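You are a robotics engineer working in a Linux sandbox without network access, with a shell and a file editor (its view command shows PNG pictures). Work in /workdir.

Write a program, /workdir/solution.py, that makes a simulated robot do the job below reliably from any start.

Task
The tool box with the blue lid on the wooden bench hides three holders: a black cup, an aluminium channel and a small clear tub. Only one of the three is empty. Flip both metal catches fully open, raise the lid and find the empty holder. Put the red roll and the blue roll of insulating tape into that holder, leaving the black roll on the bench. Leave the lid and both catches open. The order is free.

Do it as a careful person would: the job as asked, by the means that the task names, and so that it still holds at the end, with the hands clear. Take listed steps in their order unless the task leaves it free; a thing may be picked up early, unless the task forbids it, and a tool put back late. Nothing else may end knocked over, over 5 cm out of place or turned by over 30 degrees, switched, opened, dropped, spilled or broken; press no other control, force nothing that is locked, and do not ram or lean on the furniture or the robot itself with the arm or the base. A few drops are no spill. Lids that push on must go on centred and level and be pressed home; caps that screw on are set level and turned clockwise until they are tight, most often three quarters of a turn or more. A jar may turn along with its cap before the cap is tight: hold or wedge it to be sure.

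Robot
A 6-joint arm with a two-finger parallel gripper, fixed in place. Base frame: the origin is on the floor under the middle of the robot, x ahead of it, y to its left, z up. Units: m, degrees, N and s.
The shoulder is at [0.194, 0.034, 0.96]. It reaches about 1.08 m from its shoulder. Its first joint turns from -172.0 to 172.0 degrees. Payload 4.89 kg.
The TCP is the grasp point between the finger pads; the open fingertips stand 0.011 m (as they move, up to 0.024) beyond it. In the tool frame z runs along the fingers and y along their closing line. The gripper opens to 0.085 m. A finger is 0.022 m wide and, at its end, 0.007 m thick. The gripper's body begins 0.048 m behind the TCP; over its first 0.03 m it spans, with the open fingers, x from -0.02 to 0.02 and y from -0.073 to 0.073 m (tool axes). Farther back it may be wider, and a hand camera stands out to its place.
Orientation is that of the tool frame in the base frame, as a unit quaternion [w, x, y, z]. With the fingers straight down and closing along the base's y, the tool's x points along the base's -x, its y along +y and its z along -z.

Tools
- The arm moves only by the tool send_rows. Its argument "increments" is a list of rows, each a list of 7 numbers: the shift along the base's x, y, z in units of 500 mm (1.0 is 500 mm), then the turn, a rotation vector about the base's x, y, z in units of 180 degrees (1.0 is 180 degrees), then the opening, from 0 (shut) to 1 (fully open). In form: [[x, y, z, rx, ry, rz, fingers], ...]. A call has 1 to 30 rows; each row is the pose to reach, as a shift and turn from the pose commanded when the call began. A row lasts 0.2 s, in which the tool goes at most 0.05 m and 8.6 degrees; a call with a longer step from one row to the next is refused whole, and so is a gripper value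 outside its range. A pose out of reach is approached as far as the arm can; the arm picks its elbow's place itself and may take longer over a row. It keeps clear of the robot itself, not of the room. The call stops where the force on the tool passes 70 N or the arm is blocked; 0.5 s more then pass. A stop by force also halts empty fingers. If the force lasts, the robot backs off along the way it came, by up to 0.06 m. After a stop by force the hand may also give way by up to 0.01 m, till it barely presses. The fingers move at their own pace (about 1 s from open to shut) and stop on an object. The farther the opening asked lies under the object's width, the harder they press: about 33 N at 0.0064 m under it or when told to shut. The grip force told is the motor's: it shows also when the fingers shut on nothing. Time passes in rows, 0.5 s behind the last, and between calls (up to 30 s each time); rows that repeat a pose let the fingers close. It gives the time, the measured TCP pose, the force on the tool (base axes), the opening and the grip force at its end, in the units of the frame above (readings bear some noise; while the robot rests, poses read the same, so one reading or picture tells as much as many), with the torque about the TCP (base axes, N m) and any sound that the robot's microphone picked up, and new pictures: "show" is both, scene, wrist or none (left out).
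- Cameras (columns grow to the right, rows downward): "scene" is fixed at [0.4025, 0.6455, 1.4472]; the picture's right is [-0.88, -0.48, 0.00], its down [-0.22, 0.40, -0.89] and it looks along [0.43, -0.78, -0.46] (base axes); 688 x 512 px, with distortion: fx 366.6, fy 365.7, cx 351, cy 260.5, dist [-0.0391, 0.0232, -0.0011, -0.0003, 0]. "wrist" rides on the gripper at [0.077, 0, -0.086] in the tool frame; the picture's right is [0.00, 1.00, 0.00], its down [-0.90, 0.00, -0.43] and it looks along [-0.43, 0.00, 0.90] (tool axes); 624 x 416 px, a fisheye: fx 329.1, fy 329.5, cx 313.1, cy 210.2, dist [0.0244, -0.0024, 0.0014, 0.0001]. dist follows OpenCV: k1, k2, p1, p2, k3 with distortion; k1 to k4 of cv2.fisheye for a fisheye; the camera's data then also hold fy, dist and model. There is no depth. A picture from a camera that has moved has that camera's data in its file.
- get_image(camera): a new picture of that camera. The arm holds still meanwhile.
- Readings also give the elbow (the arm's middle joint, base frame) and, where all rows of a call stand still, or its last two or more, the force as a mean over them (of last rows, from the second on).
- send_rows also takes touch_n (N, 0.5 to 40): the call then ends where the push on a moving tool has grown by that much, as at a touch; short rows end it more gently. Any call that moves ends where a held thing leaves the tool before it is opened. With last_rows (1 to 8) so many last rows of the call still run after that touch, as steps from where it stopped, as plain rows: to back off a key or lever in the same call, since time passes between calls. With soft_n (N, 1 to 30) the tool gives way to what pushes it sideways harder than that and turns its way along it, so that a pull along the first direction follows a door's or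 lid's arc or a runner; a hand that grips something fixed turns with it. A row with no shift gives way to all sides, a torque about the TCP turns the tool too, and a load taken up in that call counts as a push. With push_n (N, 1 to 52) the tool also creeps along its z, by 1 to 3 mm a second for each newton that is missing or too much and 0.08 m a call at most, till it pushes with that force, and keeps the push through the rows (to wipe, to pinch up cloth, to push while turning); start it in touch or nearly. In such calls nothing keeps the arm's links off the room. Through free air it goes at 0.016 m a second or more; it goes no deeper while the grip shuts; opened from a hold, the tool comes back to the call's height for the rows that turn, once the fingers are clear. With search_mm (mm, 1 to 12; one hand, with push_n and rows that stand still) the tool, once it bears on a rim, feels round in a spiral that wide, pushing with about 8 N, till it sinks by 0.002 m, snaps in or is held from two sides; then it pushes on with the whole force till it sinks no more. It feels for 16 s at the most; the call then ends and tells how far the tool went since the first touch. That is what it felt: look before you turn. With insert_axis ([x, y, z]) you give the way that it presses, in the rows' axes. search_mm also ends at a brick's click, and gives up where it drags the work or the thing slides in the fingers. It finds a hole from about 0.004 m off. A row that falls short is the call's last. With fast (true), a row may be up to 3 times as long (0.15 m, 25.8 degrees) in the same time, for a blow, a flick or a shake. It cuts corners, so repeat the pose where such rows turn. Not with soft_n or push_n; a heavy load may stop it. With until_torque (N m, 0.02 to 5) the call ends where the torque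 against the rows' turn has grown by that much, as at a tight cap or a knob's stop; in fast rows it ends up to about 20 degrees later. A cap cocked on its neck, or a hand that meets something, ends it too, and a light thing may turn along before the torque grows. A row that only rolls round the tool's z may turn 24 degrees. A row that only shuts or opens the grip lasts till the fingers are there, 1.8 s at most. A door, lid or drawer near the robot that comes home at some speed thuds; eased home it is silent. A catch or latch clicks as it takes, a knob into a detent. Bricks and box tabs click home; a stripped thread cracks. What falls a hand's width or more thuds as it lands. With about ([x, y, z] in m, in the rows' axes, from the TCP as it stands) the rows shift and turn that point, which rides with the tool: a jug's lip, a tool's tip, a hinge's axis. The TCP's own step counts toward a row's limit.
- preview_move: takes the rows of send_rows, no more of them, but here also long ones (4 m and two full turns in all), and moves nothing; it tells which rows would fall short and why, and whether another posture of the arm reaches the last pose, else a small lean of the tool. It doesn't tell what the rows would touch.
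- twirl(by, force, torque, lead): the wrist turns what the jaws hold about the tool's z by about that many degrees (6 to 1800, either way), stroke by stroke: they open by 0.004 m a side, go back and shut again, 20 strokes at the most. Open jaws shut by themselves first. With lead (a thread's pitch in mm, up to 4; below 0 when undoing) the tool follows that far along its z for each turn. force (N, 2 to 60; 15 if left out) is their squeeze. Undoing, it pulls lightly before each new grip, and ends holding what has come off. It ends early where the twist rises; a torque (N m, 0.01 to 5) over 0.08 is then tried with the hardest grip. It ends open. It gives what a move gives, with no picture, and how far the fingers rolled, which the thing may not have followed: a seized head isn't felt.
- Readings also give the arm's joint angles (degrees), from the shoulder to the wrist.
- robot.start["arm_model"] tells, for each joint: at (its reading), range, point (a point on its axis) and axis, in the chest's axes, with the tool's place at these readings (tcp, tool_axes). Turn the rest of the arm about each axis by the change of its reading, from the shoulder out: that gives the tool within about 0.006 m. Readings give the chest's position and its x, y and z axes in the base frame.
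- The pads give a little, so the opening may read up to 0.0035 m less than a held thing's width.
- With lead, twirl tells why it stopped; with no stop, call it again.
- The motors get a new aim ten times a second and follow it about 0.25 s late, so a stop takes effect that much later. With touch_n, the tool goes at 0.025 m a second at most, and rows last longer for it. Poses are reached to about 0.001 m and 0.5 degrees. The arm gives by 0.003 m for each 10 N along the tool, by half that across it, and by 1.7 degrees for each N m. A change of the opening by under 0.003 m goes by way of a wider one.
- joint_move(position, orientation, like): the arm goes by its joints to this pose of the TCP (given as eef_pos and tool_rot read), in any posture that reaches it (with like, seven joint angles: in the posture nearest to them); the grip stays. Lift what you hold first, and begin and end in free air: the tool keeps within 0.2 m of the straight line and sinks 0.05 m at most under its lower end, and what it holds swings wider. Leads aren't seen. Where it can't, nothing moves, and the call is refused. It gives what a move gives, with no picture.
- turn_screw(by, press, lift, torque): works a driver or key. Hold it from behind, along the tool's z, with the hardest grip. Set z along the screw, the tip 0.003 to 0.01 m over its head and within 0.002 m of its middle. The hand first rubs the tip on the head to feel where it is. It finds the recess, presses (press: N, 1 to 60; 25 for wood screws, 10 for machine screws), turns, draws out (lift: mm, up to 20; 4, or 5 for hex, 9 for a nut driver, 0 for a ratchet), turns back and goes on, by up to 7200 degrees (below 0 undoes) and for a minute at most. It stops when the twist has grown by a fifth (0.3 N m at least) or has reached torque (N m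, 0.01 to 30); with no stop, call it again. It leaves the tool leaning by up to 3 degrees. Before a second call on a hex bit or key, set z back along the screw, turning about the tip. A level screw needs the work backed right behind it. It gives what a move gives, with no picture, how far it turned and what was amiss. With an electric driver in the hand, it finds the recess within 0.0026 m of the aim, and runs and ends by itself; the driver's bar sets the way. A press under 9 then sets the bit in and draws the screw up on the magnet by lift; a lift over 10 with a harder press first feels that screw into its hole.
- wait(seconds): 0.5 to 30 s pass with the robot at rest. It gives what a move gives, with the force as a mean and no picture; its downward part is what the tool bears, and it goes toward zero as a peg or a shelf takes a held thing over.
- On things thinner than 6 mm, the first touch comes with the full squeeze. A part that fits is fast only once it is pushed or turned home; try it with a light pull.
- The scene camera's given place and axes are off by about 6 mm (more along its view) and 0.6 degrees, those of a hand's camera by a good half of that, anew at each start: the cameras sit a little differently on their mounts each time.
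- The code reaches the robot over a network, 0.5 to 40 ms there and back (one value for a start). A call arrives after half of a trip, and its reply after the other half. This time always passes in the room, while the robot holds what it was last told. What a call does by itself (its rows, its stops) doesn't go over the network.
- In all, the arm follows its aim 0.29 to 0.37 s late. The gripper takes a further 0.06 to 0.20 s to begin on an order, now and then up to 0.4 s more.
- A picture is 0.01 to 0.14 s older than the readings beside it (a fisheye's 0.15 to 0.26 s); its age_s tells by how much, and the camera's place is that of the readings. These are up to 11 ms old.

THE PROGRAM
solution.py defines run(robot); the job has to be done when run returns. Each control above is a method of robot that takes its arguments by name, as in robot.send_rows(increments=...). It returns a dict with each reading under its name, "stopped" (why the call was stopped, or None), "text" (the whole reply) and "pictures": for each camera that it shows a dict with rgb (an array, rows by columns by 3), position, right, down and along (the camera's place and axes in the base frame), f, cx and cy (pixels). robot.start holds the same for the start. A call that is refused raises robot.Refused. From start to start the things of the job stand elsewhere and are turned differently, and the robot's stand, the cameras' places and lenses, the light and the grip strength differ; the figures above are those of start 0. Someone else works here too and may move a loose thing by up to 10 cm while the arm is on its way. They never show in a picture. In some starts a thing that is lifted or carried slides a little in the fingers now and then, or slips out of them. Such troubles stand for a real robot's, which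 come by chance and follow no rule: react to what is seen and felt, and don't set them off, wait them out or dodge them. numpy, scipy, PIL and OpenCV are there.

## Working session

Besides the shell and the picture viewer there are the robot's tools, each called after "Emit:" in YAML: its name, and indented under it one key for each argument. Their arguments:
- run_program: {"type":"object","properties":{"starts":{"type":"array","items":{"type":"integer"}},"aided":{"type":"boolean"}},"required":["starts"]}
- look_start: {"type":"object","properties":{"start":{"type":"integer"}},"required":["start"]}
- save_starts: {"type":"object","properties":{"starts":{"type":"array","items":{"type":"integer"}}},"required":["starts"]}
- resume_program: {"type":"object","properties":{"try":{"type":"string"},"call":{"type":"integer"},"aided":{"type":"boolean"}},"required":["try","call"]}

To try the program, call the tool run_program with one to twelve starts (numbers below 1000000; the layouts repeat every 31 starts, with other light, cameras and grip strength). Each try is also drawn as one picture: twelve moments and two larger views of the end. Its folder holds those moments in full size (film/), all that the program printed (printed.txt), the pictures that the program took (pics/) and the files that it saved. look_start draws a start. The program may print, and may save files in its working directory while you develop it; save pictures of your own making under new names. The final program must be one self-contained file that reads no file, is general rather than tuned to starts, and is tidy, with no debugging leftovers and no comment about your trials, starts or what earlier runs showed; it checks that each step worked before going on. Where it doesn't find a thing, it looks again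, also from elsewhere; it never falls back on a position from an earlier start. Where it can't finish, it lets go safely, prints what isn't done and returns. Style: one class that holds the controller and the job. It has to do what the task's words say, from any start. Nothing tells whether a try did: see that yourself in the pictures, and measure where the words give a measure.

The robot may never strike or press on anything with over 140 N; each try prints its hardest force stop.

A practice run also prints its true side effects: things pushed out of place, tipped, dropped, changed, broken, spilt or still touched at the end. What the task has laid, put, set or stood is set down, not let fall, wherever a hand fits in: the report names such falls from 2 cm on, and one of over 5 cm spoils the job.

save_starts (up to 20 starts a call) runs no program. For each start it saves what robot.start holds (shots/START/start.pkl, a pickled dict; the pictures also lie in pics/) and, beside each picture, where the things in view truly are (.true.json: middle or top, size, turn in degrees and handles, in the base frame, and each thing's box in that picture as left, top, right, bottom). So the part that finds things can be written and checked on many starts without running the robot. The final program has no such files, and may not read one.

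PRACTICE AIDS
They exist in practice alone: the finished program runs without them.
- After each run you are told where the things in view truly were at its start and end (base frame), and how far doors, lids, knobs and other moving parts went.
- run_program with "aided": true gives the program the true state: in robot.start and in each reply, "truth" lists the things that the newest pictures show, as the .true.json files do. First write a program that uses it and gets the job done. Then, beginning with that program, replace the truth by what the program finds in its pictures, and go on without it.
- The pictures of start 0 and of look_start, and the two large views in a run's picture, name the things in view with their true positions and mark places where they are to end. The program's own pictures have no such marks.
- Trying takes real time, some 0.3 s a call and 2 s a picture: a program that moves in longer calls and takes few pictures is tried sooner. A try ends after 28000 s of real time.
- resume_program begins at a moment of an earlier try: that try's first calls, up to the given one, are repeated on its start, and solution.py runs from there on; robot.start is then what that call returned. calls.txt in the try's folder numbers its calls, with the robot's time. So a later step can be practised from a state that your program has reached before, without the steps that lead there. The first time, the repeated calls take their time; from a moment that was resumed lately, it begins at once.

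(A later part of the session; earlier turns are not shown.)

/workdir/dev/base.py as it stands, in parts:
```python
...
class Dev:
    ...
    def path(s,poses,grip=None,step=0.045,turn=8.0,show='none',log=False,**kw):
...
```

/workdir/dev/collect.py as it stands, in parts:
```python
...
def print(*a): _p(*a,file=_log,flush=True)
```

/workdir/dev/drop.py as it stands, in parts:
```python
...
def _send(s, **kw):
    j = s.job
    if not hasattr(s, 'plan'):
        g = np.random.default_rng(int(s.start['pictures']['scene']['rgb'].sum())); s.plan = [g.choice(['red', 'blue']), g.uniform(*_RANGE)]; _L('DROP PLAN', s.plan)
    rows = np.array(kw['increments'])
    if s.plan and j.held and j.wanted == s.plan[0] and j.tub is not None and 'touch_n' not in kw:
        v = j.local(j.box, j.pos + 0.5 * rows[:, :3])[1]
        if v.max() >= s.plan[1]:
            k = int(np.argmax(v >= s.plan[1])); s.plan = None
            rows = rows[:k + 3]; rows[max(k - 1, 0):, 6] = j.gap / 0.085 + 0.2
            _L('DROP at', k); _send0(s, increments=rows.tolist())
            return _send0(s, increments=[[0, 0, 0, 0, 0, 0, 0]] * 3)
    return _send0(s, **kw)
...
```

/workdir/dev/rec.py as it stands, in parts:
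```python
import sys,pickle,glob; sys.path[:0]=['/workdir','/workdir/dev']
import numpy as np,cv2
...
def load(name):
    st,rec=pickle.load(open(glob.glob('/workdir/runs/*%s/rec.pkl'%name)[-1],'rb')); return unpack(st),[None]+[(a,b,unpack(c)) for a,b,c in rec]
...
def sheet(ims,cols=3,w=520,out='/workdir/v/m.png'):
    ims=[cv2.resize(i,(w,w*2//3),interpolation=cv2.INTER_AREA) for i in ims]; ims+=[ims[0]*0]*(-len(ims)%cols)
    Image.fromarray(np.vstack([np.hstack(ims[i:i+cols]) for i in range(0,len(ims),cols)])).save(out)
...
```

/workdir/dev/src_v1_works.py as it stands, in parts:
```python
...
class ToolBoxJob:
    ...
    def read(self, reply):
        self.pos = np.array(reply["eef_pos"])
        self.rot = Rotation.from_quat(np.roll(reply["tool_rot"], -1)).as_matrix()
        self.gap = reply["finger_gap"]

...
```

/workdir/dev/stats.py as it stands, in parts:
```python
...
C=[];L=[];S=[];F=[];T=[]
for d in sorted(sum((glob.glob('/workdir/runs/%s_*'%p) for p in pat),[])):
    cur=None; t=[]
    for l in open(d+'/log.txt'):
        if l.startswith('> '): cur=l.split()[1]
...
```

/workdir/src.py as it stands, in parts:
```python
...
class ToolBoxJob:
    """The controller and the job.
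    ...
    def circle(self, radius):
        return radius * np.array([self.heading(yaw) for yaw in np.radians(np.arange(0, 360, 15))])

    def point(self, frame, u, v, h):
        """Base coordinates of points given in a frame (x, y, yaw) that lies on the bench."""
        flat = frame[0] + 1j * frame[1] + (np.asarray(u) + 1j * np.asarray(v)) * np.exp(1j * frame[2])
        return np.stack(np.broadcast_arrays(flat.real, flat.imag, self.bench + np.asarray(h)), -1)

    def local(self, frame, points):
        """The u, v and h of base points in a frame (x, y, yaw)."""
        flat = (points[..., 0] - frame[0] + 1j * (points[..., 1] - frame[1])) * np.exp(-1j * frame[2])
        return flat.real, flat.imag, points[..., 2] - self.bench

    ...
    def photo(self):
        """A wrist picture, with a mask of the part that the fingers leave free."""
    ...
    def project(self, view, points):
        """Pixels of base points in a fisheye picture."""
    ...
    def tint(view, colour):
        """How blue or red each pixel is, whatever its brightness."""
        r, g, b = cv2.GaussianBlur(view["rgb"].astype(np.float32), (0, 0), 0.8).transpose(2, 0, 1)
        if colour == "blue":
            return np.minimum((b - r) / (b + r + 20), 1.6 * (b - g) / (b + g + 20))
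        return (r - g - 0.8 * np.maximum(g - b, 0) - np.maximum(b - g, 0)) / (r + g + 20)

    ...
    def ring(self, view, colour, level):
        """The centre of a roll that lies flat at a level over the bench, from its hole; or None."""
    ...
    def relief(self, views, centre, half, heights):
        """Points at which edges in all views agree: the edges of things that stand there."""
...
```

Emit:
run_program:
  starts: [3,4,5,6,9,12,14,26]
  aided: true

```text
start 3: the program ran to its end; ended at 407 s after 212 calls; force stops 0; side effects: none; picture: runs/016_start3/film.png
truly, at the start (base frame, m): left tool box catch middle [0.454, 0.498, 0.951], turned to 0.0 degrees (shut 0.0, open 100.0); right tool box catch middle [0.597, 0.355, 0.951], turned to 0.0 degrees (shut 0.0, open 100.0); tool box lid middle [0.592, 0.493, 0.986], turned to -0.0 degrees (shut 0.0, open 105.0); insulating tape middle [0.954, 0.205, 0.859], turned -18.0 degrees; insulating tape middle [0.925, 0.312, 0.859], turned 158.0 degrees
truly, at the end (base frame, m): left tool box catch middle [0.439, 0.483, 0.913], turned to 100.0 degrees (shut 0.0, open 100.0); right tool box catch middle [0.582, 0.34, 0.913], turned to 100.0 degrees (shut 0.0, open 100.0); tool box lid middle [0.704, 0.605, 1.024], turned to 105.0 degrees (shut 0.0, open 105.0); insulating tape middle [0.563, 0.527, 0.867], turned 90.0 degrees; spare parts box middle [0.535, 0.554, 0.884], turned -45.0 degrees; insulating tape middle [0.508, 0.581, 0.867], turned 165.0 degrees; tool box middle [0.594, 0.495, 0.896], turned -45.0 degrees; fifty millimetre setting block middle [0.683, 0.458, 0.883], turned -44.0 degrees; sorting cup middle [0.683, 0.458, 0.886], turned -44.0 degrees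; blue plastic cap middle [0.629, 0.396, 0.861], turned -45.0 degrees; aluminium channel middle [0.629, 0.396, 0.86], turned -45.0 degrees
truly, parts that move: left tool box catch turns from 0 (shut) to 100 (open) degrees: 0 at the start, 0 to 100 on the way, 100 at the end; right tool box catch turns from 0 (shut) to 100 (open) degrees: 0 at the start, 0 to 100 on the way, 100 at the end; tool box lid turns from 0 (shut) to 105 (open) degrees: -0 at the start, -0 to 105 on the way, 105 at the end; spray cleaner trigger turns from 0 (shut) to 20 (open) degrees: -0 at the start, -0 to -0 on the way, -0 at the end; right side bench drawer slides from 0 (shut) to 415 (open) mm: 0 at the start, 0 to 0 on the way, 0 at the end; left side bench drawer slides from 0 (shut) to 415 (open) mm: 0 at the start, 0 to 0 on the way, 0 at the end; bench scale tare button slides from 0 (shut) to 2 (open) mm: -0 at the start, -0 to -0 on the way, -0 at the end
Trying to put the blue roll into the tub: the roll slipped out of the fingers.
Trying to put the blue roll into the tub: the fingers did not close on the roll.
Both rolls lie in the tub; the lid and both catches are open.

start 4: the program ran to its end; ended at 311 s after 157 calls; force stops 0; side effects: none; picture: runs/016_start4/film.png
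truly, at the start (base frame, m): left tool box catch middle [0.454, 0.498, 0.951], turned to 0.0 degrees (shut 0.0, open 100.0); right tool box catch middle [0.597, 0.355, 0.951], turned to 0.0 degrees (shut 0.0, open 100.0); tool box lid middle [0.592, 0.493, 0.986], turned to -0.0 degrees (shut 0.0, open 105.0); insulating tape middle [0.755, 0.232, 0.859], turned 39.0 degrees; insulating tape middle [0.821, 0.142, 0.859], turned -136.0 degrees
truly, at the end (base frame, m): left tool box catch middle [0.44, 0.485, 0.913], turned to 100.0 degrees (shut 0.0, open 100.0); right tool box catch middle [0.582, 0.342, 0.913], turned to 100.0 degrees (shut 0.0, open 100.0); tool box lid middle [0.705, 0.606, 1.024], turned to 105.0 degrees (shut 0.0, open 105.0); insulating tape middle [0.519, 0.576, 0.867], turned 21.0 degrees; spare parts box middle [0.538, 0.558, 0.884], turned -46.0 degrees; insulating tape middle [0.566, 0.532, 0.867], turned -100.0 degrees; tool box middle [0.595, 0.497, 0.896], turned -45.0 degrees; fifty millimetre setting block middle [0.686, 0.458, 0.883], turned -44.0 degrees; sorting cup middle [0.686, 0.459, 0.886], turned -44.0 degrees; blue plastic cap middle [0.63, 0.397, 0.861], turned -45.0 degrees; aluminium channel middle [0.629, 0.396, 0.86], turned -45.0 degrees
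truly, parts that move: left tool box catch turns from 0 (shut) to 100 (open) degrees: 0 at the start, 0 to 100 on the way, 100 at the end; right tool box catch turns from 0 (shut) to 100 (open) degrees: 0 at the start, 0 to 100 on the way, 100 at the end; tool box lid turns from 0 (shut) to 105 (open) degrees: -0 at the start, -0 to 105 on the way, 105 at the end; spray cleaner trigger turns from 0 (shut) to 20 (open) degrees: -0 at the start, -0 to -0 on the way, -0 at the end; left side bench drawer slides from 0 (shut) to 415 (open) mm: 0 at the start, 0 to 0 on the way, 0 at the end; bench scale tare button slides from 0 (shut) to 2 (open) mm: -0 at the start, -0 to -0 on the way, -0 at the end; right side bench drawer slides from 0 (shut) to 415 (open) mm: 0 at the start, 0 to 0 on the way, 0 at the end
Trying to put the blue roll into the tub: the roll slipped out of the fingers.
Both rolls lie in the tub; the lid and both catches are open.

start 5: the program ran to its end; ended at 294 s after 147 calls; force stops 0; side effects: none; picture: runs/016_start5/film.png
truly, at the start (base frame, m): left tool box catch middle [0.454, 0.568, 0.951], turned to 0.0 degrees (shut 0.0, open 100.0); right tool box catch middle [0.597, 0.426, 0.951], turned to 0.0 degrees (shut 0.0, open 100.0); tool box lid middle [0.592, 0.564, 0.986], turned to -0.0 degrees (shut 0.0, open 105.0); insulating tape middle [0.802, 0.28, 0.859], turned 163.0 degrees; insulating tape middle [0.95, 0.274, 0.859], turned -38.0 degrees
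truly, at the end (base frame, m): left tool box catch middle [0.439, 0.554, 0.913], turned to 100.0 degrees (shut 0.0, open 100.0); right tool box catch middle [0.582, 0.411, 0.913], turned to 100.0 degrees (shut 0.0, open 100.0); tool box lid middle [0.704, 0.675, 1.024], turned to 105.0 degrees (shut 0.0, open 105.0); insulating tape middle [0.514, 0.644, 0.867], turned -63.0 degrees; spare parts box middle [0.541, 0.619, 0.884], turned -45.0 degrees; insulating tape middle [0.568, 0.591, 0.867], turned -21.0 degrees; tool box middle [0.594, 0.566, 0.896], turned -45.0 degrees; fifty millimetre setting block middle [0.682, 0.527, 0.883], turned -45.0 degrees; sorting cup middle [0.682, 0.527, 0.886], turned -45.0 degrees; blue plastic cap middle [0.627, 0.465, 0.861], turned -47.0 degrees; aluminium channel middle [0.627, 0.465, 0.86], turned -47.0 degrees
truly, parts that move: left tool box catch turns from 0 (shut) to 100 (open) degrees: 0 at the start, 0 to 100 on the way, 100 at the end; right tool box catch turns from 0 (shut) to 100 (open) degrees: 0 at the start, 0 to 100 on the way, 100 at the end; tool box lid turns from 0 (shut) to 105 (open) degrees: -0 at the start, -0 to 105 on the way, 105 at the end; spray cleaner trigger turns from 0 (shut) to 20 (open) degrees: -0 at the start, -0 to -0 on the way, -0 at the end; left side bench drawer slides from 0 (shut) to 415 (open) mm: 0 at the start, 0 to 0 on the way, 0 at the end; bench scale tare button slides from 0 (shut) to 2 (open) mm: -0 at the start, -0 to -0 on the way, -0 at the end; right side bench drawer slides from 0 (shut) to 415 (open) mm: 0 at the start, 0 to 0 on the way, 0 at the end
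Trying to put the blue roll into the tub: the roll slipped out of the fingers.
Both rolls lie in the tub; the lid and both catches are open.

start 6: the program ran to its end; ended at 301 s after 156 calls; force stops 0; side effects: none; picture: runs/016_start6/film.png
truly, at the start (base frame, m): left tool box catch middle [0.454, 0.498, 0.951], turned to 0.0 degrees (shut 0.0, open 100.0); right tool box catch middle [0.597, 0.355, 0.951], turned to 0.0 degrees (shut 0.0, open 100.0); tool box lid middle [0.592, 0.493, 0.986], turned to -0.0 degrees (shut 0.0, open 105.0); insulating tape middle [0.812, 0.166, 0.859], turned -43.0 degrees; insulating tape middle [0.912, 0.296, 0.859], turned 17.0 degrees
truly, at the end (base frame, m): left tool box catch middle [0.439, 0.483, 0.913], turned to 100.0 degrees (shut 0.0, open 100.0); right tool box catch middle [0.581, 0.34, 0.913], turned to 100.0 degrees (shut 0.0, open 100.0); tool box lid middle [0.703, 0.605, 1.024], turned to 105.0 degrees (shut 0.0, open 105.0); insulating tape middle [0.567, 0.522, 0.867], turned -10.0 degrees; spare parts box middle [0.54, 0.549, 0.884], turned -45.0 degrees; insulating tape middle [0.513, 0.577, 0.867], turned 69.0 degrees; tool box middle [0.594, 0.495, 0.896], turned -45.0 degrees; fifty millimetre setting block middle [0.682, 0.456, 0.883], turned -45.0 degrees; sorting cup middle [0.682, 0.456, 0.886], turned -45.0 degrees; blue plastic cap middle [0.629, 0.396, 0.861], turned -45.0 degrees; aluminium channel middle [0.628, 0.395, 0.86], turned -45.0 degrees
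truly, parts that move: left tool box catch turns from 0 (shut) to 100 (open) degrees: 0 at the start, 0 to 100 on the way, 100 at the end; right tool box catch turns from 0 (shut) to 100 (open) degrees: 0 at the start, 0 to 100 on the way, 100 at the end; tool box lid turns from 0 (shut) to 105 (open) degrees: -0 at the start, -0 to 105 on the way, 105 at the end; spray cleaner trigger turns from 0 (shut) to 20 (open) degrees: -0 at the start, -0 to -0 on the way, -0 at the end; left side bench drawer slides from 0 (shut) to 415 (open) mm: 0 at the start, 0 to 0 on the way, 0 at the end; bench scale tare button slides from 0 (shut) to 2 (open) mm: -0 at the start, -0 to -0 on the way, -0 at the end; right side bench drawer slides from 0 (shut) to 415 (open) mm: 0 at the start, 0 to 0 on the way, 0 at the end
Trying to put the red roll into the tub: the roll slipped out of the fingers.
Both rolls lie in the tub; the lid and both catches are open.

start 9: the program ran to its end; ended at 314 s after 160 calls; force stops 0; side effects: none; picture: runs/016_start9/film.png
truly, at the start (base frame, m): left tool box catch middle [0.573, 0.431, 0.951], turned to 0.0 degrees (shut 0.0, open 100.0); right tool box catch middle [0.573, 0.229, 0.951], turned to 0.0 degrees (shut 0.0, open 100.0); tool box lid middle [0.667, 0.33, 0.986], turned to -0.0 degrees (shut 0.0, open 105.0); insulating tape middle [0.602, 0.063, 0.859], turned -147.0 degrees; insulating tape middle [0.881, -0.106, 0.859], turned 88.0 degrees
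truly, at the end (base frame, m): left tool box catch middle [0.552, 0.431, 0.913], turned to 100.0 degrees (shut 0.0, open 100.0); right tool box catch middle [0.552, 0.229, 0.913], turned to 100.0 degrees (shut 0.0, open 100.0); tool box lid middle [0.825, 0.329, 1.024], turned to 105.0 degrees (shut 0.0, open 105.0); insulating tape middle [0.669, 0.369, 0.867], turned 45.0 degrees; spare parts box middle [0.67, 0.405, 0.884], turned -90.0 degrees; insulating tape middle [0.671, 0.443, 0.867], turned 149.0 degrees; tool box middle [0.67, 0.33, 0.896], turned -90.0 degrees; fifty millimetre setting block middle [0.705, 0.24, 0.883], turned -90.0 degrees; sorting cup middle [0.705, 0.24, 0.886], turned -90.0 degrees; blue plastic cap middle [0.624, 0.235, 0.861], turned -90.0 degrees; aluminium channel middle [0.624, 0.235, 0.86], turned -90.0 degrees; insulating tape middle [0.74, 0.05, 0.859], turned -90.0 degrees
truly, parts that move: left tool box catch turns from 0 (shut) to 100 (open) degrees: 0 at the start, 0 to 100 on the way, 100 at the end; right tool box catch turns from 0 (shut) to 100 (open) degrees: 0 at the start, 0 to 100 on the way, 100 at the end; tool box lid turns from 0 (shut) to 105 (open) degrees: -0 at the start, -0 to 105 on the way, 105 at the end; bench scale tare button slides from 0 (shut) to 2 (open) mm: -0 at the start, -0 to -0 on the way, -0 at the end; spray cleaner trigger turns from 0 (shut) to 20 (open) degrees: -0 at the start, -0 to -0 on the way, -0 at the end; right side bench drawer slides from 0 (shut) to 415 (open) mm: 0 at the start, 0 to 0 on the way, 0 at the end; left side bench drawer slides from 0 (shut) to 415 (open) mm: 0 at the start, 0 to 0 on the way, 0 at the end
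Trying to put the blue roll into the tub: the roll slipped out of the fingers.
Both rolls lie in the tub; the lid and both catches are open.

start 12: the program ran to its end; ended at 425 s after 235 calls; force stops 0; side effects: none; picture: runs/016_start12/film.png
truly, at the start (base frame, m): left tool box catch middle [0.419, 0.533, 0.951], turned to 0.0 degrees (shut 0.0, open 100.0); right tool box catch middle [0.561, 0.39, 0.951], turned to 0.0 degrees (shut 0.0, open 100.0); tool box lid middle [0.557, 0.528, 0.986], turned to -0.0 degrees (shut 0.0, open 105.0); insulating tape middle [0.916, 0.216, 0.859], turned 2.0 degrees; insulating tape middle [0.827, 0.169, 0.859], turned -150.0 degrees
truly, at the end (base frame, m): left tool box catch middle [0.404, 0.519, 0.913], turned to 100.0 degrees (shut 0.0, open 100.0); right tool box catch middle [0.547, 0.377, 0.913], turned to 100.0 degrees (shut 0.0, open 100.0); tool box lid middle [0.669, 0.641, 1.024], turned to 105.0 degrees (shut 0.0, open 105.0); insulating tape middle [0.916, 0.216, 0.859], turned 2.0 degrees; spare parts box middle [0.506, 0.585, 0.884], turned -45.0 degrees; insulating tape middle [0.531, 0.49, 0.87], turned -42.0 degrees; tool box middle [0.559, 0.531, 0.896], turned -45.0 degrees; fifty millimetre setting block middle [0.648, 0.492, 0.883], turned -45.0 degrees; sorting cup middle [0.648, 0.492, 0.886], turned -45.0 degrees; blue plastic cap middle [0.593, 0.431, 0.861], turned -44.0 degrees; aluminium channel middle [0.593, 0.431, 0.86], turned -44.0 degrees; insulating tape middle [0.806, 0.382, 0.859], turned -45.0 degrees
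truly, parts that move: left tool box catch turns from 0 (shut) to 100 (open) degrees: 0 at the start, 0 to 100 on the way, 100 at the end; right tool box catch turns from 0 (shut) to 100 (open) degrees: 0 at the start, 0 to 100 on the way, 100 at the end; tool box lid turns from 0 (shut) to 105 (open) degrees: -0 at the start, -0 to 105 on the way, 105 at the end; spray cleaner trigger turns from 0 (shut) to 20 (open) degrees: -0 at the start, -0 to -0 on the way, -0 at the end; right side bench drawer slides from 0 (shut) to 415 (open) mm: 0 at the start, 0 to 0 on the way, 0 at the end; left side bench drawer slides from 0 (shut) to 415 (open) mm: 0 at the start, 0 to 0 on the way, 0 at the end; bench scale tare button slides from 0 (shut) to 2 (open) mm: -0 at the start, -0 to -0 on the way, -0 at the end
Trying to put the red roll into the tub: the roll slipped out of the fingers.
Trying to put the red roll into the tub: the red roll is no longer where it was seen.
Trying to put the red roll into the tub: the red roll is no longer where it was seen.
Trying to put the red roll into the tub: the red roll is no longer where it was seen.
Trying to put the red roll into the tub: the red roll is no longer where it was seen.
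Trying to put the red roll into the tub: the red roll is no longer where it was seen.
Not done: put the red roll into the tub; put the blue roll into the tub; check the result.

start 14: the program ran to its end; ended at 368 s after 189 calls; force stops 0; side effects: none; picture: runs/016_start14/film.png
truly, at the start (base frame, m): left tool box catch middle [0.419, 0.533, 0.951], turned to 0.0 degrees (shut 0.0, open 100.0); right tool box catch middle [0.561, 0.39, 0.951], turned to 0.0 degrees (shut 0.0, open 100.0); tool box lid middle [0.557, 0.528, 0.986], turned to -0.0 degrees (shut 0.0, open 105.0); insulating tape middle [0.797, 0.166, 0.859], turned -144.0 degrees; insulating tape middle [0.902, 0.26, 0.859], turned 97.0 degrees
truly, at the end (base frame, m): left tool box catch middle [0.403, 0.518, 0.913], turned to 100.0 degrees (shut 0.0, open 100.0); right tool box catch middle [0.546, 0.375, 0.913], turned to 100.0 degrees (shut 0.0, open 100.0); tool box lid middle [0.668, 0.64, 1.024], turned to 105.0 degrees (shut 0.0, open 105.0); insulating tape middle [0.509, 0.598, 0.867], turned -57.0 degrees; spare parts box middle [0.537, 0.572, 0.884], turned -44.0 degrees; insulating tape middle [0.565, 0.545, 0.867], turned 115.0 degrees; tool box middle [0.558, 0.53, 0.896], turned -45.0 degrees; fifty millimetre setting block middle [0.647, 0.491, 0.883], turned -44.0 degrees; sorting cup middle [0.647, 0.491, 0.886], turned -44.0 degrees; aluminium channel middle [0.589, 0.427, 0.86], turned -41.0 degrees; blue plastic cap middle [0.607, 0.412, 0.861], turned -36.0 degrees
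truly, parts that move: left tool box catch turns from 0 (shut) to 100 (open) degrees: 0 at the start, 0 to 100 on the way, 100 at the end; right tool box catch turns from 0 (shut) to 100 (open) degrees: 0 at the start, 0 to 100 on the way, 100 at the end; tool box lid turns from 0 (shut) to 105 (open) degrees: -0 at the start, -0 to 105 on the way, 105 at the end; spray cleaner trigger turns from 0 (shut) to 20 (open) degrees: -0 at the start, -0 to -0 on the way, -0 at the end; right side bench drawer slides from 0 (shut) to 415 (open) mm: 0 at the start, 0 to 0 on the way, 0 at the end; left side bench drawer slides from 0 (shut) to 415 (open) mm: 0 at the start, 0 to 0 on the way, 0 at the end; bench scale tare button slides from 0 (shut) to 2 (open) mm: -0 at the start, -0 to -0 on the way, -0 at the end
Trying to put the blue roll into the tub: the roll slipped out of the fingers.
Both rolls lie in the tub; the lid and both catches are open.

start 26: the program ran to its end; ended at 378 s after 193 calls; force stops 0; side effects: none; picture: runs/016_start26/film.png
truly, at the start (base frame, m): left tool box catch middle [0.573, 0.431, 0.951], turned to 0.0 degrees (shut 0.0, open 100.0); right tool box catch middle [0.573, 0.229, 0.951], turned to 0.0 degrees (shut 0.0, open 100.0); tool box lid middle [0.667, 0.33, 0.986], turned to -0.0 degrees (shut 0.0, open 105.0); insulating tape middle [0.643, -0.038, 0.859], turned 154.0 degrees; insulating tape middle [0.867, -0.144, 0.859], turned -60.0 degrees
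truly, at the end (base frame, m): left tool box catch middle [0.552, 0.431, 0.913], turned to 100.0 degrees (shut 0.0, open 100.0); right tool box catch middle [0.552, 0.229, 0.913], turned to 100.0 degrees (shut 0.0, open 100.0); tool box lid middle [0.825, 0.33, 1.024], turned to 105.0 degrees (shut 0.0, open 105.0); insulating tape middle [0.67, 0.366, 0.867], turned -177.0 degrees; spare parts box middle [0.67, 0.405, 0.884], turned -90.0 degrees; insulating tape middle [0.671, 0.443, 0.867], turned 12.0 degrees; tool box middle [0.67, 0.33, 0.896], turned -90.0 degrees; fifty millimetre setting block middle [0.705, 0.24, 0.883], turned -90.0 degrees; sorting cup middle [0.705, 0.24, 0.886], turned -90.0 degrees; blue plastic cap middle [0.623, 0.235, 0.861], turned -90.0 degrees; aluminium channel middle [0.624, 0.235, 0.86], turned -90.0 degrees; insulating tape middle [0.74, 0.05, 0.859], turned -90.0 degrees
truly, parts that move: left tool box catch turns from 0 (shut) to 100 (open) degrees: 0 at the start, 0 to 100 on the way, 100 at the end; right tool box catch turns from 0 (shut) to 100 (open) degrees: 0 at the start, 0 to 100 on the way, 100 at the end; tool box lid turns from 0 (shut) to 105 (open) degrees: -0 at the start, -0 to 105 on the way, 105 at the end; bench scale tare button slides from 0 (shut) to 2 (open) mm: -0 at the start, -0 to -0 on the way, -0 at the end; spray cleaner trigger turns from 0 (shut) to 20 (open) degrees: -0 at the start, -0 to -0 on the way, -0 at the end; right side bench drawer slides from 0 (shut) to 415 (open) mm: 0 at the start, 0 to 0 on the way, 0 at the end; left side bench drawer slides from 0 (shut) to 415 (open) mm: 0 at the start, 0 to 0 on the way, 0 at the end
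Trying to put the red roll into the tub: the roll slipped out of the fingers.
Both rolls lie in the tub; the lid and both catches are open.
```

```bash
cd /workdir && cat > dev/after.py <<'E'
import sys,re,glob; sys.path.insert(0,'/workdir/dev'); from rec import *
ims=[]
for d in sorted(glob.glob('/workdir/runs/%s_*'%sys.argv[1])):
    L=open(d+'/log.txt').read().split('\n'); k=[i for i,l in enumerate(L) if 'DROP at' in l]
    if not k: continue
    n=next(int(l.split()[0]) for l in L[k[0]:] if l.endswith('image')); name=d.split('/')[-1]; st,rec=load(name)
    im=pic(rec,n)['rgb'][60:300,100:560].copy(); cv2.putText(im,name[4:]+':%d'%n,(5,20),0,0.6,(255,255,0),2); ims.append(im)
    print(name,[l for l in L if 'DROP PLAN' in l])
    for l in L[k[0]:]:
        if re.search(r'tumbled_roll|flat_roll \[|> pick|> shift|^! stow',l): print('    ',l.strip()[:150])
sheet(ims,4,390)
E
python dev/after.py 016
```

```text
016_start12 ["DROP PLAN [np.str_('red'), -0.039245921526784217]"]
     ! stow RuntimeError('the roll slipped out of the fingers')
     = flat_roll [[0.5339, 0.4917, 0.8596], [0.0, 0.0, 1.0]]
     > shift_roll ['red']
     > pick ['red', {'gap': 0.017, 'axis': [0.0872, 0.0, -0.9962], 'pos': [0.5548, 0.4846, 0.879], 'room': -0.0031}]
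     ! stow RuntimeError('the red roll is no longer where it was seen')
     = flat_roll [[0.5321, 0.4931, 0.8596], [0.0, 0.0, 1.0]]
     > shift_roll ['red']
     > pick ['red', {'gap': 0.017, 'axis': [0.0872, 0.0, -0.9962], 'pos': [0.5529, 0.486, 0.879], 'room': -0.0042}]
     ! stow RuntimeError('the red roll is no longer where it was seen')
     = flat_roll [[0.532, 0.4932, 0.8596], [0.0, 0.0, 1.0]]
     > shift_roll ['red']
     > pick ['red', {'gap': 0.017, 'axis': [0.0872, 0.0, -0.9962], 'pos': [0.554, 0.4917, 0.879], 'room': -0.0041}]
     ! stow RuntimeError('the red roll is no longer where it was seen')
     = flat_roll [[0.5321, 0.4934, 0.8596], [0.0, 0.0, 1.0]]
     > shift_roll ['red']
     > pick ['red', {'gap': 0.017, 'axis': [0.0872, 0.0, -0.9962], 'pos': [0.5541, 0.492, 0.879], 'room': -0.0042}]
     ! stow RuntimeError('the red roll is no longer where it was seen')
     = flat_roll [[0.532, 0.4934, 0.8596], [0.0, 0.0, 1.0]]
     > shift_roll ['red']
     > pick ['red', {'gap': 0.017, 'axis': [0.0872, 0.0, -0.9962], 'pos': [0.554, 0.492, 0.879], 'room': -0.0042}]
     ! stow RuntimeError('the red roll is no longer where it was seen')
016_start14 ["DROP PLAN [np.str_('blue'), -0.045824586904379794]"]
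     ! stow RuntimeError('the roll slipped out of the fingers')
     = tumbled_roll [[0.5867, 0.4659, 0.8735], [0.1007, 0.2167, 0.971]]
     = tumbled_roll [[0.5862, 0.466, 0.8735], [0.1701, 0.1597, 0.9724]]
     > shift_roll ['blue']
     > pick ['blue', {'gap': 0.017, 'axis': [0.2079, 0.0, -0.9781], 'pos': [0.6029, 0.4513, 0.8938], 'room': -0.0027}]
     = flat_roll [[0.721, 0.2959, 0.8595], [0.0, 0.0, 1.0]]
     > pick ['blue', {'gap': 0.017, 'axis': [0.0872, 0.0, -0.9962], 'end': 1.0, 'spin': -0.0689, 'pos': [0.728, 0.275, 0.8789], 'room': 0.0569}]
016_start26 ["DROP PLAN [np.str_('red'), -0.10930523661006555]"]
     ! stow RuntimeError('the roll slipped out of the fingers')
     = tumbled_roll [[0.6628, 0.192, 0.8712], [0.2182, 0.0362, 0.9752]]
     = tumbled_roll [[0.6622, 0.1929, 0.8738], [0.2215, -0.0245, 0.9748]]
     > shift_roll ['red']
     > pick ['red', {'gap': 0.017, 'axis': [0.0872, 0.0, -0.9962], 'pos': [0.6454, 0.1967, 0.8976], 'room': -0.0007}]
     = flat_roll [[0.7547, -0.0857, 0.8596], [0.0, 0.0, 1.0]]
     > pick ['red', {'gap': 0.017, 'axis': [0.0872, 0.0, -0.9962], 'end': 1, 'spin': 0.4078, 'pos': [0.7401, -0.1022, 0.879], 'room': 0.0685}]
     > pick ['blue', {'gap': 0.017, 'axis': [0.0872, 0.0, -0.9962], 'end': -1.0, 'spin': 0.3702, 'pos': [0.6554, -0.0196, 0.879], 'room': 0.0313}]
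016_start3 ["DROP PLAN [np.str_('blue'), -0.07263587493802873]"]
     ! stow RuntimeError('the roll slipped out of the fingers')
     = tumbled_roll [[0.6862, 0.3948, 0.8929], [-0.798, -0.5989, 0.0669]]
     = tumbled_roll [[0.6869, 0.3941, 0.8908], [-0.789, -0.6093, 0.0787]]
     > shift_roll ['blue']
     > pick ['blue', {'gap': 0.018, 'axis': [0.0, 1.0, -0.0], 'pos': [0.6919, 0.392, 0.9254], 'room': 0.0055}]
     = flat_roll [[0.7493, 0.2666, 0.8595], [0.0, 0.0, 1.0]]
     > pick ['blue', {'gap': 0.017, 'axis': [0.2079, 0.0, -0.9781], 'end': -1.0, 'spin': -0.1251, 'pos': [0.7527, 0.2885, 0.8798], 'room': 0.0276}]
     ! stow RuntimeError('the fingers did not close on the roll')
     = flat_roll [[0.8401, 0.231, 0.8595], [0.0, 0.0, 1.0]]
     > pick ['blue', {'gap': 0.017, 'axis': [0.0872, 0.0, -0.9962], 'end': -1.0, 'spin': -0.1334, 'pos': [0.8357, 0.2527, 0.8789], 'room': 0.0204}]
016_start4 ["DROP PLAN [np.str_('blue'), -0.041955346051248066]"]
     ! stow RuntimeError('the roll slipped out of the fingers')
     = tumbled_roll [[0.6276, 0.4256, 0.8759], [0.0715, 0.1039, 0.992]]
     = tumbled_roll [[0.6276, 0.4247, 0.8766], [0.0729, 0.1419, 0.9872]]
     > pick ['blue', {'gap': 0.017, 'axis': [0.2079, 0.0, -0.9781], 'end': 1.0, 'spin': 2.9848, 'pos': [0.6423, 0.4097, 0.8982], 'room': 0.0059}]
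016_start5 ["DROP PLAN [np.str_('blue'), -0.1438035702884462]"]
     ! stow RuntimeError('the roll slipped out of the fingers')
     = tumbled_roll [[0.6253, 0.4819, 0.8776], [-0.0645, -0.0614, 0.996]]
     > pick ['blue', {'gap': 0.017, 'axis': [0.0872, 0.0, -0.9962], 'end': 1.0, 'spin': -0.0236, 'pos': [0.6437, 0.4708, 0.8975], 'room': 0.0082}]
016_start6 ["DROP PLAN [np.str_('red'), -0.1874266687157466]"]
     ! stow RuntimeError('the roll slipped out of the fingers')
     = flat_roll [[0.7349, 0.3363, 0.8593], [0.0, 0.0, 1.0]]
     = flat_roll [[0.7345, 0.3359, 0.8593], [0.0, 0.0, 1.0]]
     > pick ['red', {'gap': 0.017, 'axis': [0.2079, 0.0, -0.9781], 'end': 1, 'spin': -0.092, 'pos': [0.7212, 0.318, 0.8796], 'room': 0.0166}]
     > pick ['blue', {'gap': 0.017, 'axis': [0.0872, 0.0, -0.9962], 'end': -1.0, 'spin': 2.9845, 'pos': [0.8069, 0.1864, 0.8787], 'room': 0.0774}]
016_start9 ["DROP PLAN [np.str_('blue'), -0.1706663280298435]"]
     ! stow RuntimeError('the roll slipped out of the fingers')
     = flat_roll [[0.6245, 0.1121, 0.8593], [0.0, 0.0, 1.0]]
     = flat_roll [[0.6239, 0.1122, 0.8593], [0.0, 0.0, 1.0]]
     > pick ['blue', {'gap': 0.017, 'axis': [0.2079, 0.0, -0.9781], 'end': -1.0, 'spin': 0.3511, 'pos': [0.6459, 0.1088, 0.8796], 'room': 0.018}]
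```

View /workdir/v/m.png

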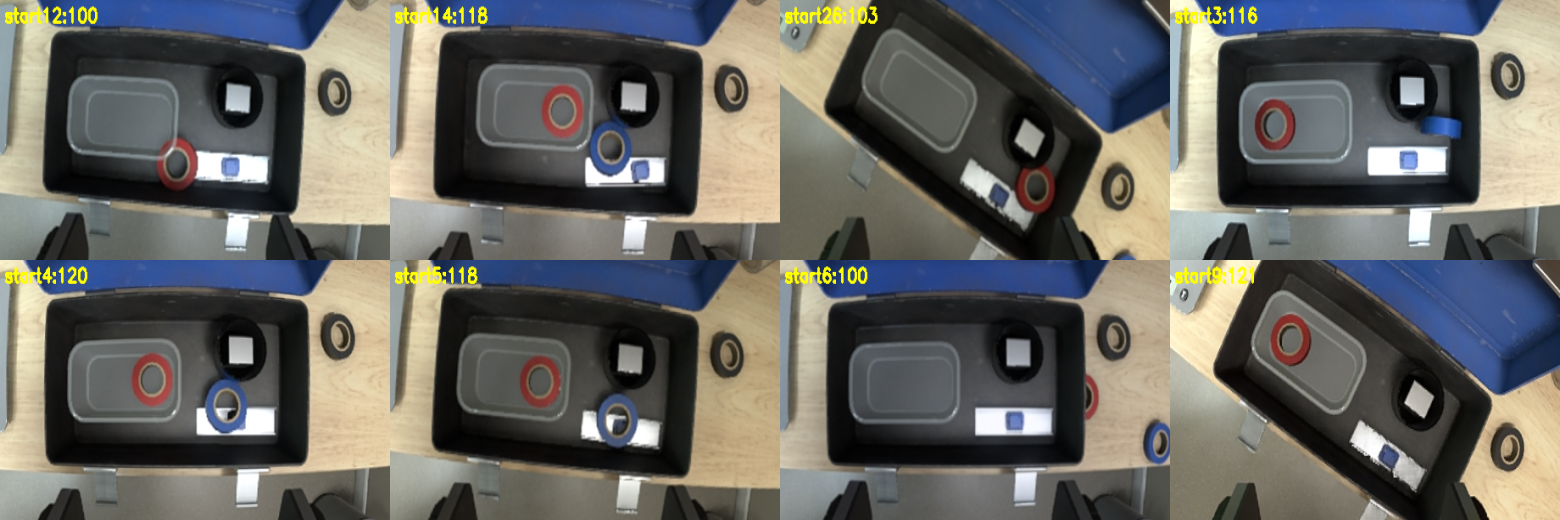

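```bash
cd /workdir && cat > dev/margins.py <<'E'
import sys,re,glob; sys.path.insert(0,'/workdir/dev'); from rec import *
import src
rows=[]
for d in sorted(sum((glob.glob('/workdir/runs/%s_*'%p) for p in sys.argv[1:]),[])):
    name=d.split('/')[-1]; L=open(d+'/log.txt').read().split('\n'); st,rec=load(name)
    class R: start=st
    j=src.ToolBoxJob(R)
    def view(n):
        j.read(next((rec[k][2] for k in range(n,0,-1) if rec[k][0]=="send_rows"),st)); s=dict(rec[n][2]['state']); [s.pop(k) for k in('pos','rot')]; j.__dict__.update(s); R.get_image=staticmethod(lambda camera:rec[n][2]); return j.photo()
    k=next(i for i,l in enumerate(L) if l.startswith('> find_empty'))
    sc=lambda ls:[float(l.split(']')[-2].strip(', ')) for l in ls if '= fit_outline' in l]
    pre=sc(L[:k]); post=sc(L[k:])
    ims=[int(l.split()[0]) for l in L[k:] if l.endswith('image')]
    V=[view(n) for n in ims[1:6]]
    P=j.relief(V,j.tub,0.096,np.arange(j.TUB_FLOOR,0.08,0.003)); u,v,_=j.local(j.tub,P)
    cnt=((abs(u)<j.TUB[0]-0.027)&(abs(v)<j.TUB[1]-0.03)).sum()
    w=view(ims[-1]); blue=(j.tint(w,'blue')>0.14).astype(np.float32); uu,vv=np.meshgrid(np.linspace(-0.05,0.05,12),np.linspace(-0.15,0.15,30))
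    ob=[cv2.remap(blue,j.project(w,j.point(j.box,uu+s,vv,0.1)),None,1).mean() for s in(-0.11,0.07)]
    T=[]
    for c in('red','blue'):
        ce=j.ring(w,c,j.TUB_FLOOR)
        if ce is None: T+=[0,0]; continue
        px=j.project(w,ce+j.circle(0.026)+0.0095*src.UP); t=cv2.remap(j.tint(w,c),px[None],None,1)[0]; T+=[t.min(),np.median(t)]
    print(name[4:].ljust(9),'lid %.2f/%.2f'%(pre[0],min(pre[1:])),'open %.2f'%min(post),'cnt',cnt,'over/behind %.2f %.2f'%tuple(ob),'tint',np.round(T,2),'mean',w['rgb'].mean((0,1)).astype(int))
E
python dev/margins.py 012 013 014 015 016
```

```text
start3    lid 0.60/0.83 open 0.67 cnt 0 over/behind 0.05 0.94 tint [0.34 0.38 0.38 0.4 ] mean [101 107 110]
start62   lid 0.78/0.80 open 0.69 cnt 0 over/behind 0.04 0.95 tint [0.36 0.39 0.3  0.33] mean [98 94 90]
start64   lid 0.72/0.81 open 0.74 cnt 0 over/behind 0.04 0.87 tint [0.37 0.39 0.32 0.34] mean [110 115 111]
start71   lid 0.57/0.78 open 0.73 cnt 0 over/behind 0.05 0.92 tint [0.26 0.33 0.4  0.41] mean [120 135 143]
start72   lid 0.74/0.78 open 0.72 cnt 0 over/behind 0.05 0.91 tint [0.34 0.39 0.33 0.35] mean [105 104 101]
start73   lid 0.68/0.81 open 0.73 cnt 0 over/behind 0.04 0.88 tint [0.34 0.36 0.32 0.35] mean [117 116 110]
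start75   lid 0.74/0.79 open 0.71 cnt 0 over/behind 0.05 0.94 tint [0.34 0.37 0.31 0.34] mean [102 102  96]
start82   lid 0.76/0.76 open 0.74 cnt 0 over/behind 0.05 0.91 tint [0.34 0.38 0.35 0.37] mean [111 111 110]
start84   lid 0.69/0.80 open 0.75 cnt 0 over/behind 0.04 0.88 tint [0.4  0.43 0.29 0.32] mean [97 95 90]
start63   lid 0.77/0.78 open 0.70 cnt 0 over/behind 0.04 0.94 tint [0.34 0.37 0.34 0.36] mean [121 120 116]
start66   lid 0.74/0.78 open 0.70 cnt 0 over/behind 0.04 0.94 tint [0.33 0.39 0.3  0.31] mean [94 91 84]
start67   lid 0.80/0.81 open 0.72 cnt 0 over/behind 0.05 0.95 tint [0.3  0.35 0.32 0.33] mean [111 114 108]
start68   lid 0.79/0.79 open 0.64 cnt 0 over/behind 0.04 0.91 tint [0.39 0.41 0.3  0.34] mean [118 116 111]
start69   lid 0.66/0.77 open 0.67 cnt 0 over/behind 0.04 0.86 tint [0.33 0.38 0.31 0.34] mean [90 88 84]
start70   lid 0.75/0.75 open 0.72 cnt 0 over/behind 0.03 0.89 tint [0.34 0.38 0.26 0.32] mean [100 102  93]
start74   lid 0.74/0.77 open 0.72 cnt 0 over/behind 0.05 0.95 tint [0.36 0.39 0.28 0.35] mean [115 114 115]
start76   lid 0.77/0.79 open 0.74 cnt 0 over/behind 0.03 0.95 tint [0.37 0.41 0.28 0.31] mean [107 104  95]
start77   lid 0.77/0.79 open 0.72 cnt 0 over/behind 0.04 0.95 tint [0.27 0.31 0.38 0.4 ] mean [ 92 106 112]
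start78   lid 0.72/0.83 open 0.73 cnt 0 over/behind 0.05 0.89 tint [0.35 0.37 0.32 0.36] mean [96 96 92]
start79   lid 0.63/0.81 open 0.71 cnt 0 over/behind 0.05 0.99 tint [0.39 0.41 0.31 0.33] mean [102 101  97]
start80   lid 0.80/0.82 open 0.73 cnt 0 over/behind 0.04 0.96 tint [0.34 0.38 0.33 0.35] mean [133 134 131]
start81   lid 0.81/0.82 open 0.73 cnt 0 over/behind 0.06 0.92 tint [0.3  0.36 0.35 0.4 ] mean [81 85 86]
start83   lid 0.76/0.81 open 0.71 cnt 0 over/behind 0.05 0.91 tint [0.32 0.35 0.36 0.38] mean [114 118 120]
start85   lid 0.72/0.72 open 0.67 cnt 0 over/behind 0.05 0.94 tint [0.33 0.37 0.33 0.36] mean [92 92 88]
start86   lid 0.81/0.81 open 0.65 cnt 0 over/behind 0.05 0.93 tint [0.34 0.37 0.35 0.38] mean [104 106 105]
start87   lid 0.76/0.82 open 0.73 cnt 0 over/behind 0.04 1.00 tint [0.34 0.37 0.3  0.32] mean [97 94 87]
start88   lid 0.78/0.81 open 0.76 cnt 0 over/behind 0.04 0.88 tint [0.39 0.41 0.29 0.33] mean [92 94 88]
start89   lid 0.63/0.71 open 0.73 cnt 0 over/behind 0.04 0.92 tint [0.27 0.32 0.33 0.34] mean [119 130 123]
start90   lid 0.73/0.76 open 0.72 cnt 0 over/behind 0.05 0.95 tint [0.35 0.38 0.34 0.37] mean [102 108 107]
start91   lid 0.80/0.80 open 0.70 cnt 0 over/behind 0.05 0.95 tint [0.32 0.35 0.29 0.33] mean [93 95 89]
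start92   lid 0.77/0.77 open 0.63 cnt 0 over/behind 0.05 0.97 tint [0.39 0.41 0.35 0.37] mean [120 123 126]
start12   lid 0.77/0.79 open 0.71 cnt 0 over/behind 0.01 0.91 tint [0.08 0.34 0.24 0.4 ] mean [ 99 104 106]
start14   lid 0.57/0.81 open 0.68 cnt 0 over/behind 0.05 0.89 tint [0.34 0.38 0.35 0.36] mean [107 106 105]
start26   lid 0.80/0.80 open 0.76 cnt 0 over/behind 0.02 0.89 tint [0.38 0.41 0.27 0.3 ] mean [97 98 92]
start3    lid 0.59/0.83 open 0.66 cnt 0 over/behind 0.05 0.92 tint [0.36 0.4  0.38 0.4 ] mean [102 108 111]
start4    lid 0.58/0.81 open 0.57 cnt 0 over/behind 0.05 0.93 tint [0.35 0.38 0.35 0.37] mean [98 98 96]
start5    lid 0.76/0.79 open 0.73 cnt 0 over/behind 0.04 0.91 tint [0.34 0.37 0.3  0.34] mean [94 92 86]
start6    lid 0.81/0.81 open 0.67 cnt 0 over/behind 0.05 0.96 tint [0.37 0.41 0.36 0.39] mean [ 97  98 102]
start9    lid 0.81/0.81 open 0.75 cnt 0 over/behind 0.04 0.90 tint [0.4  0.43 0.3  0.33] mean [112 111 106]
```

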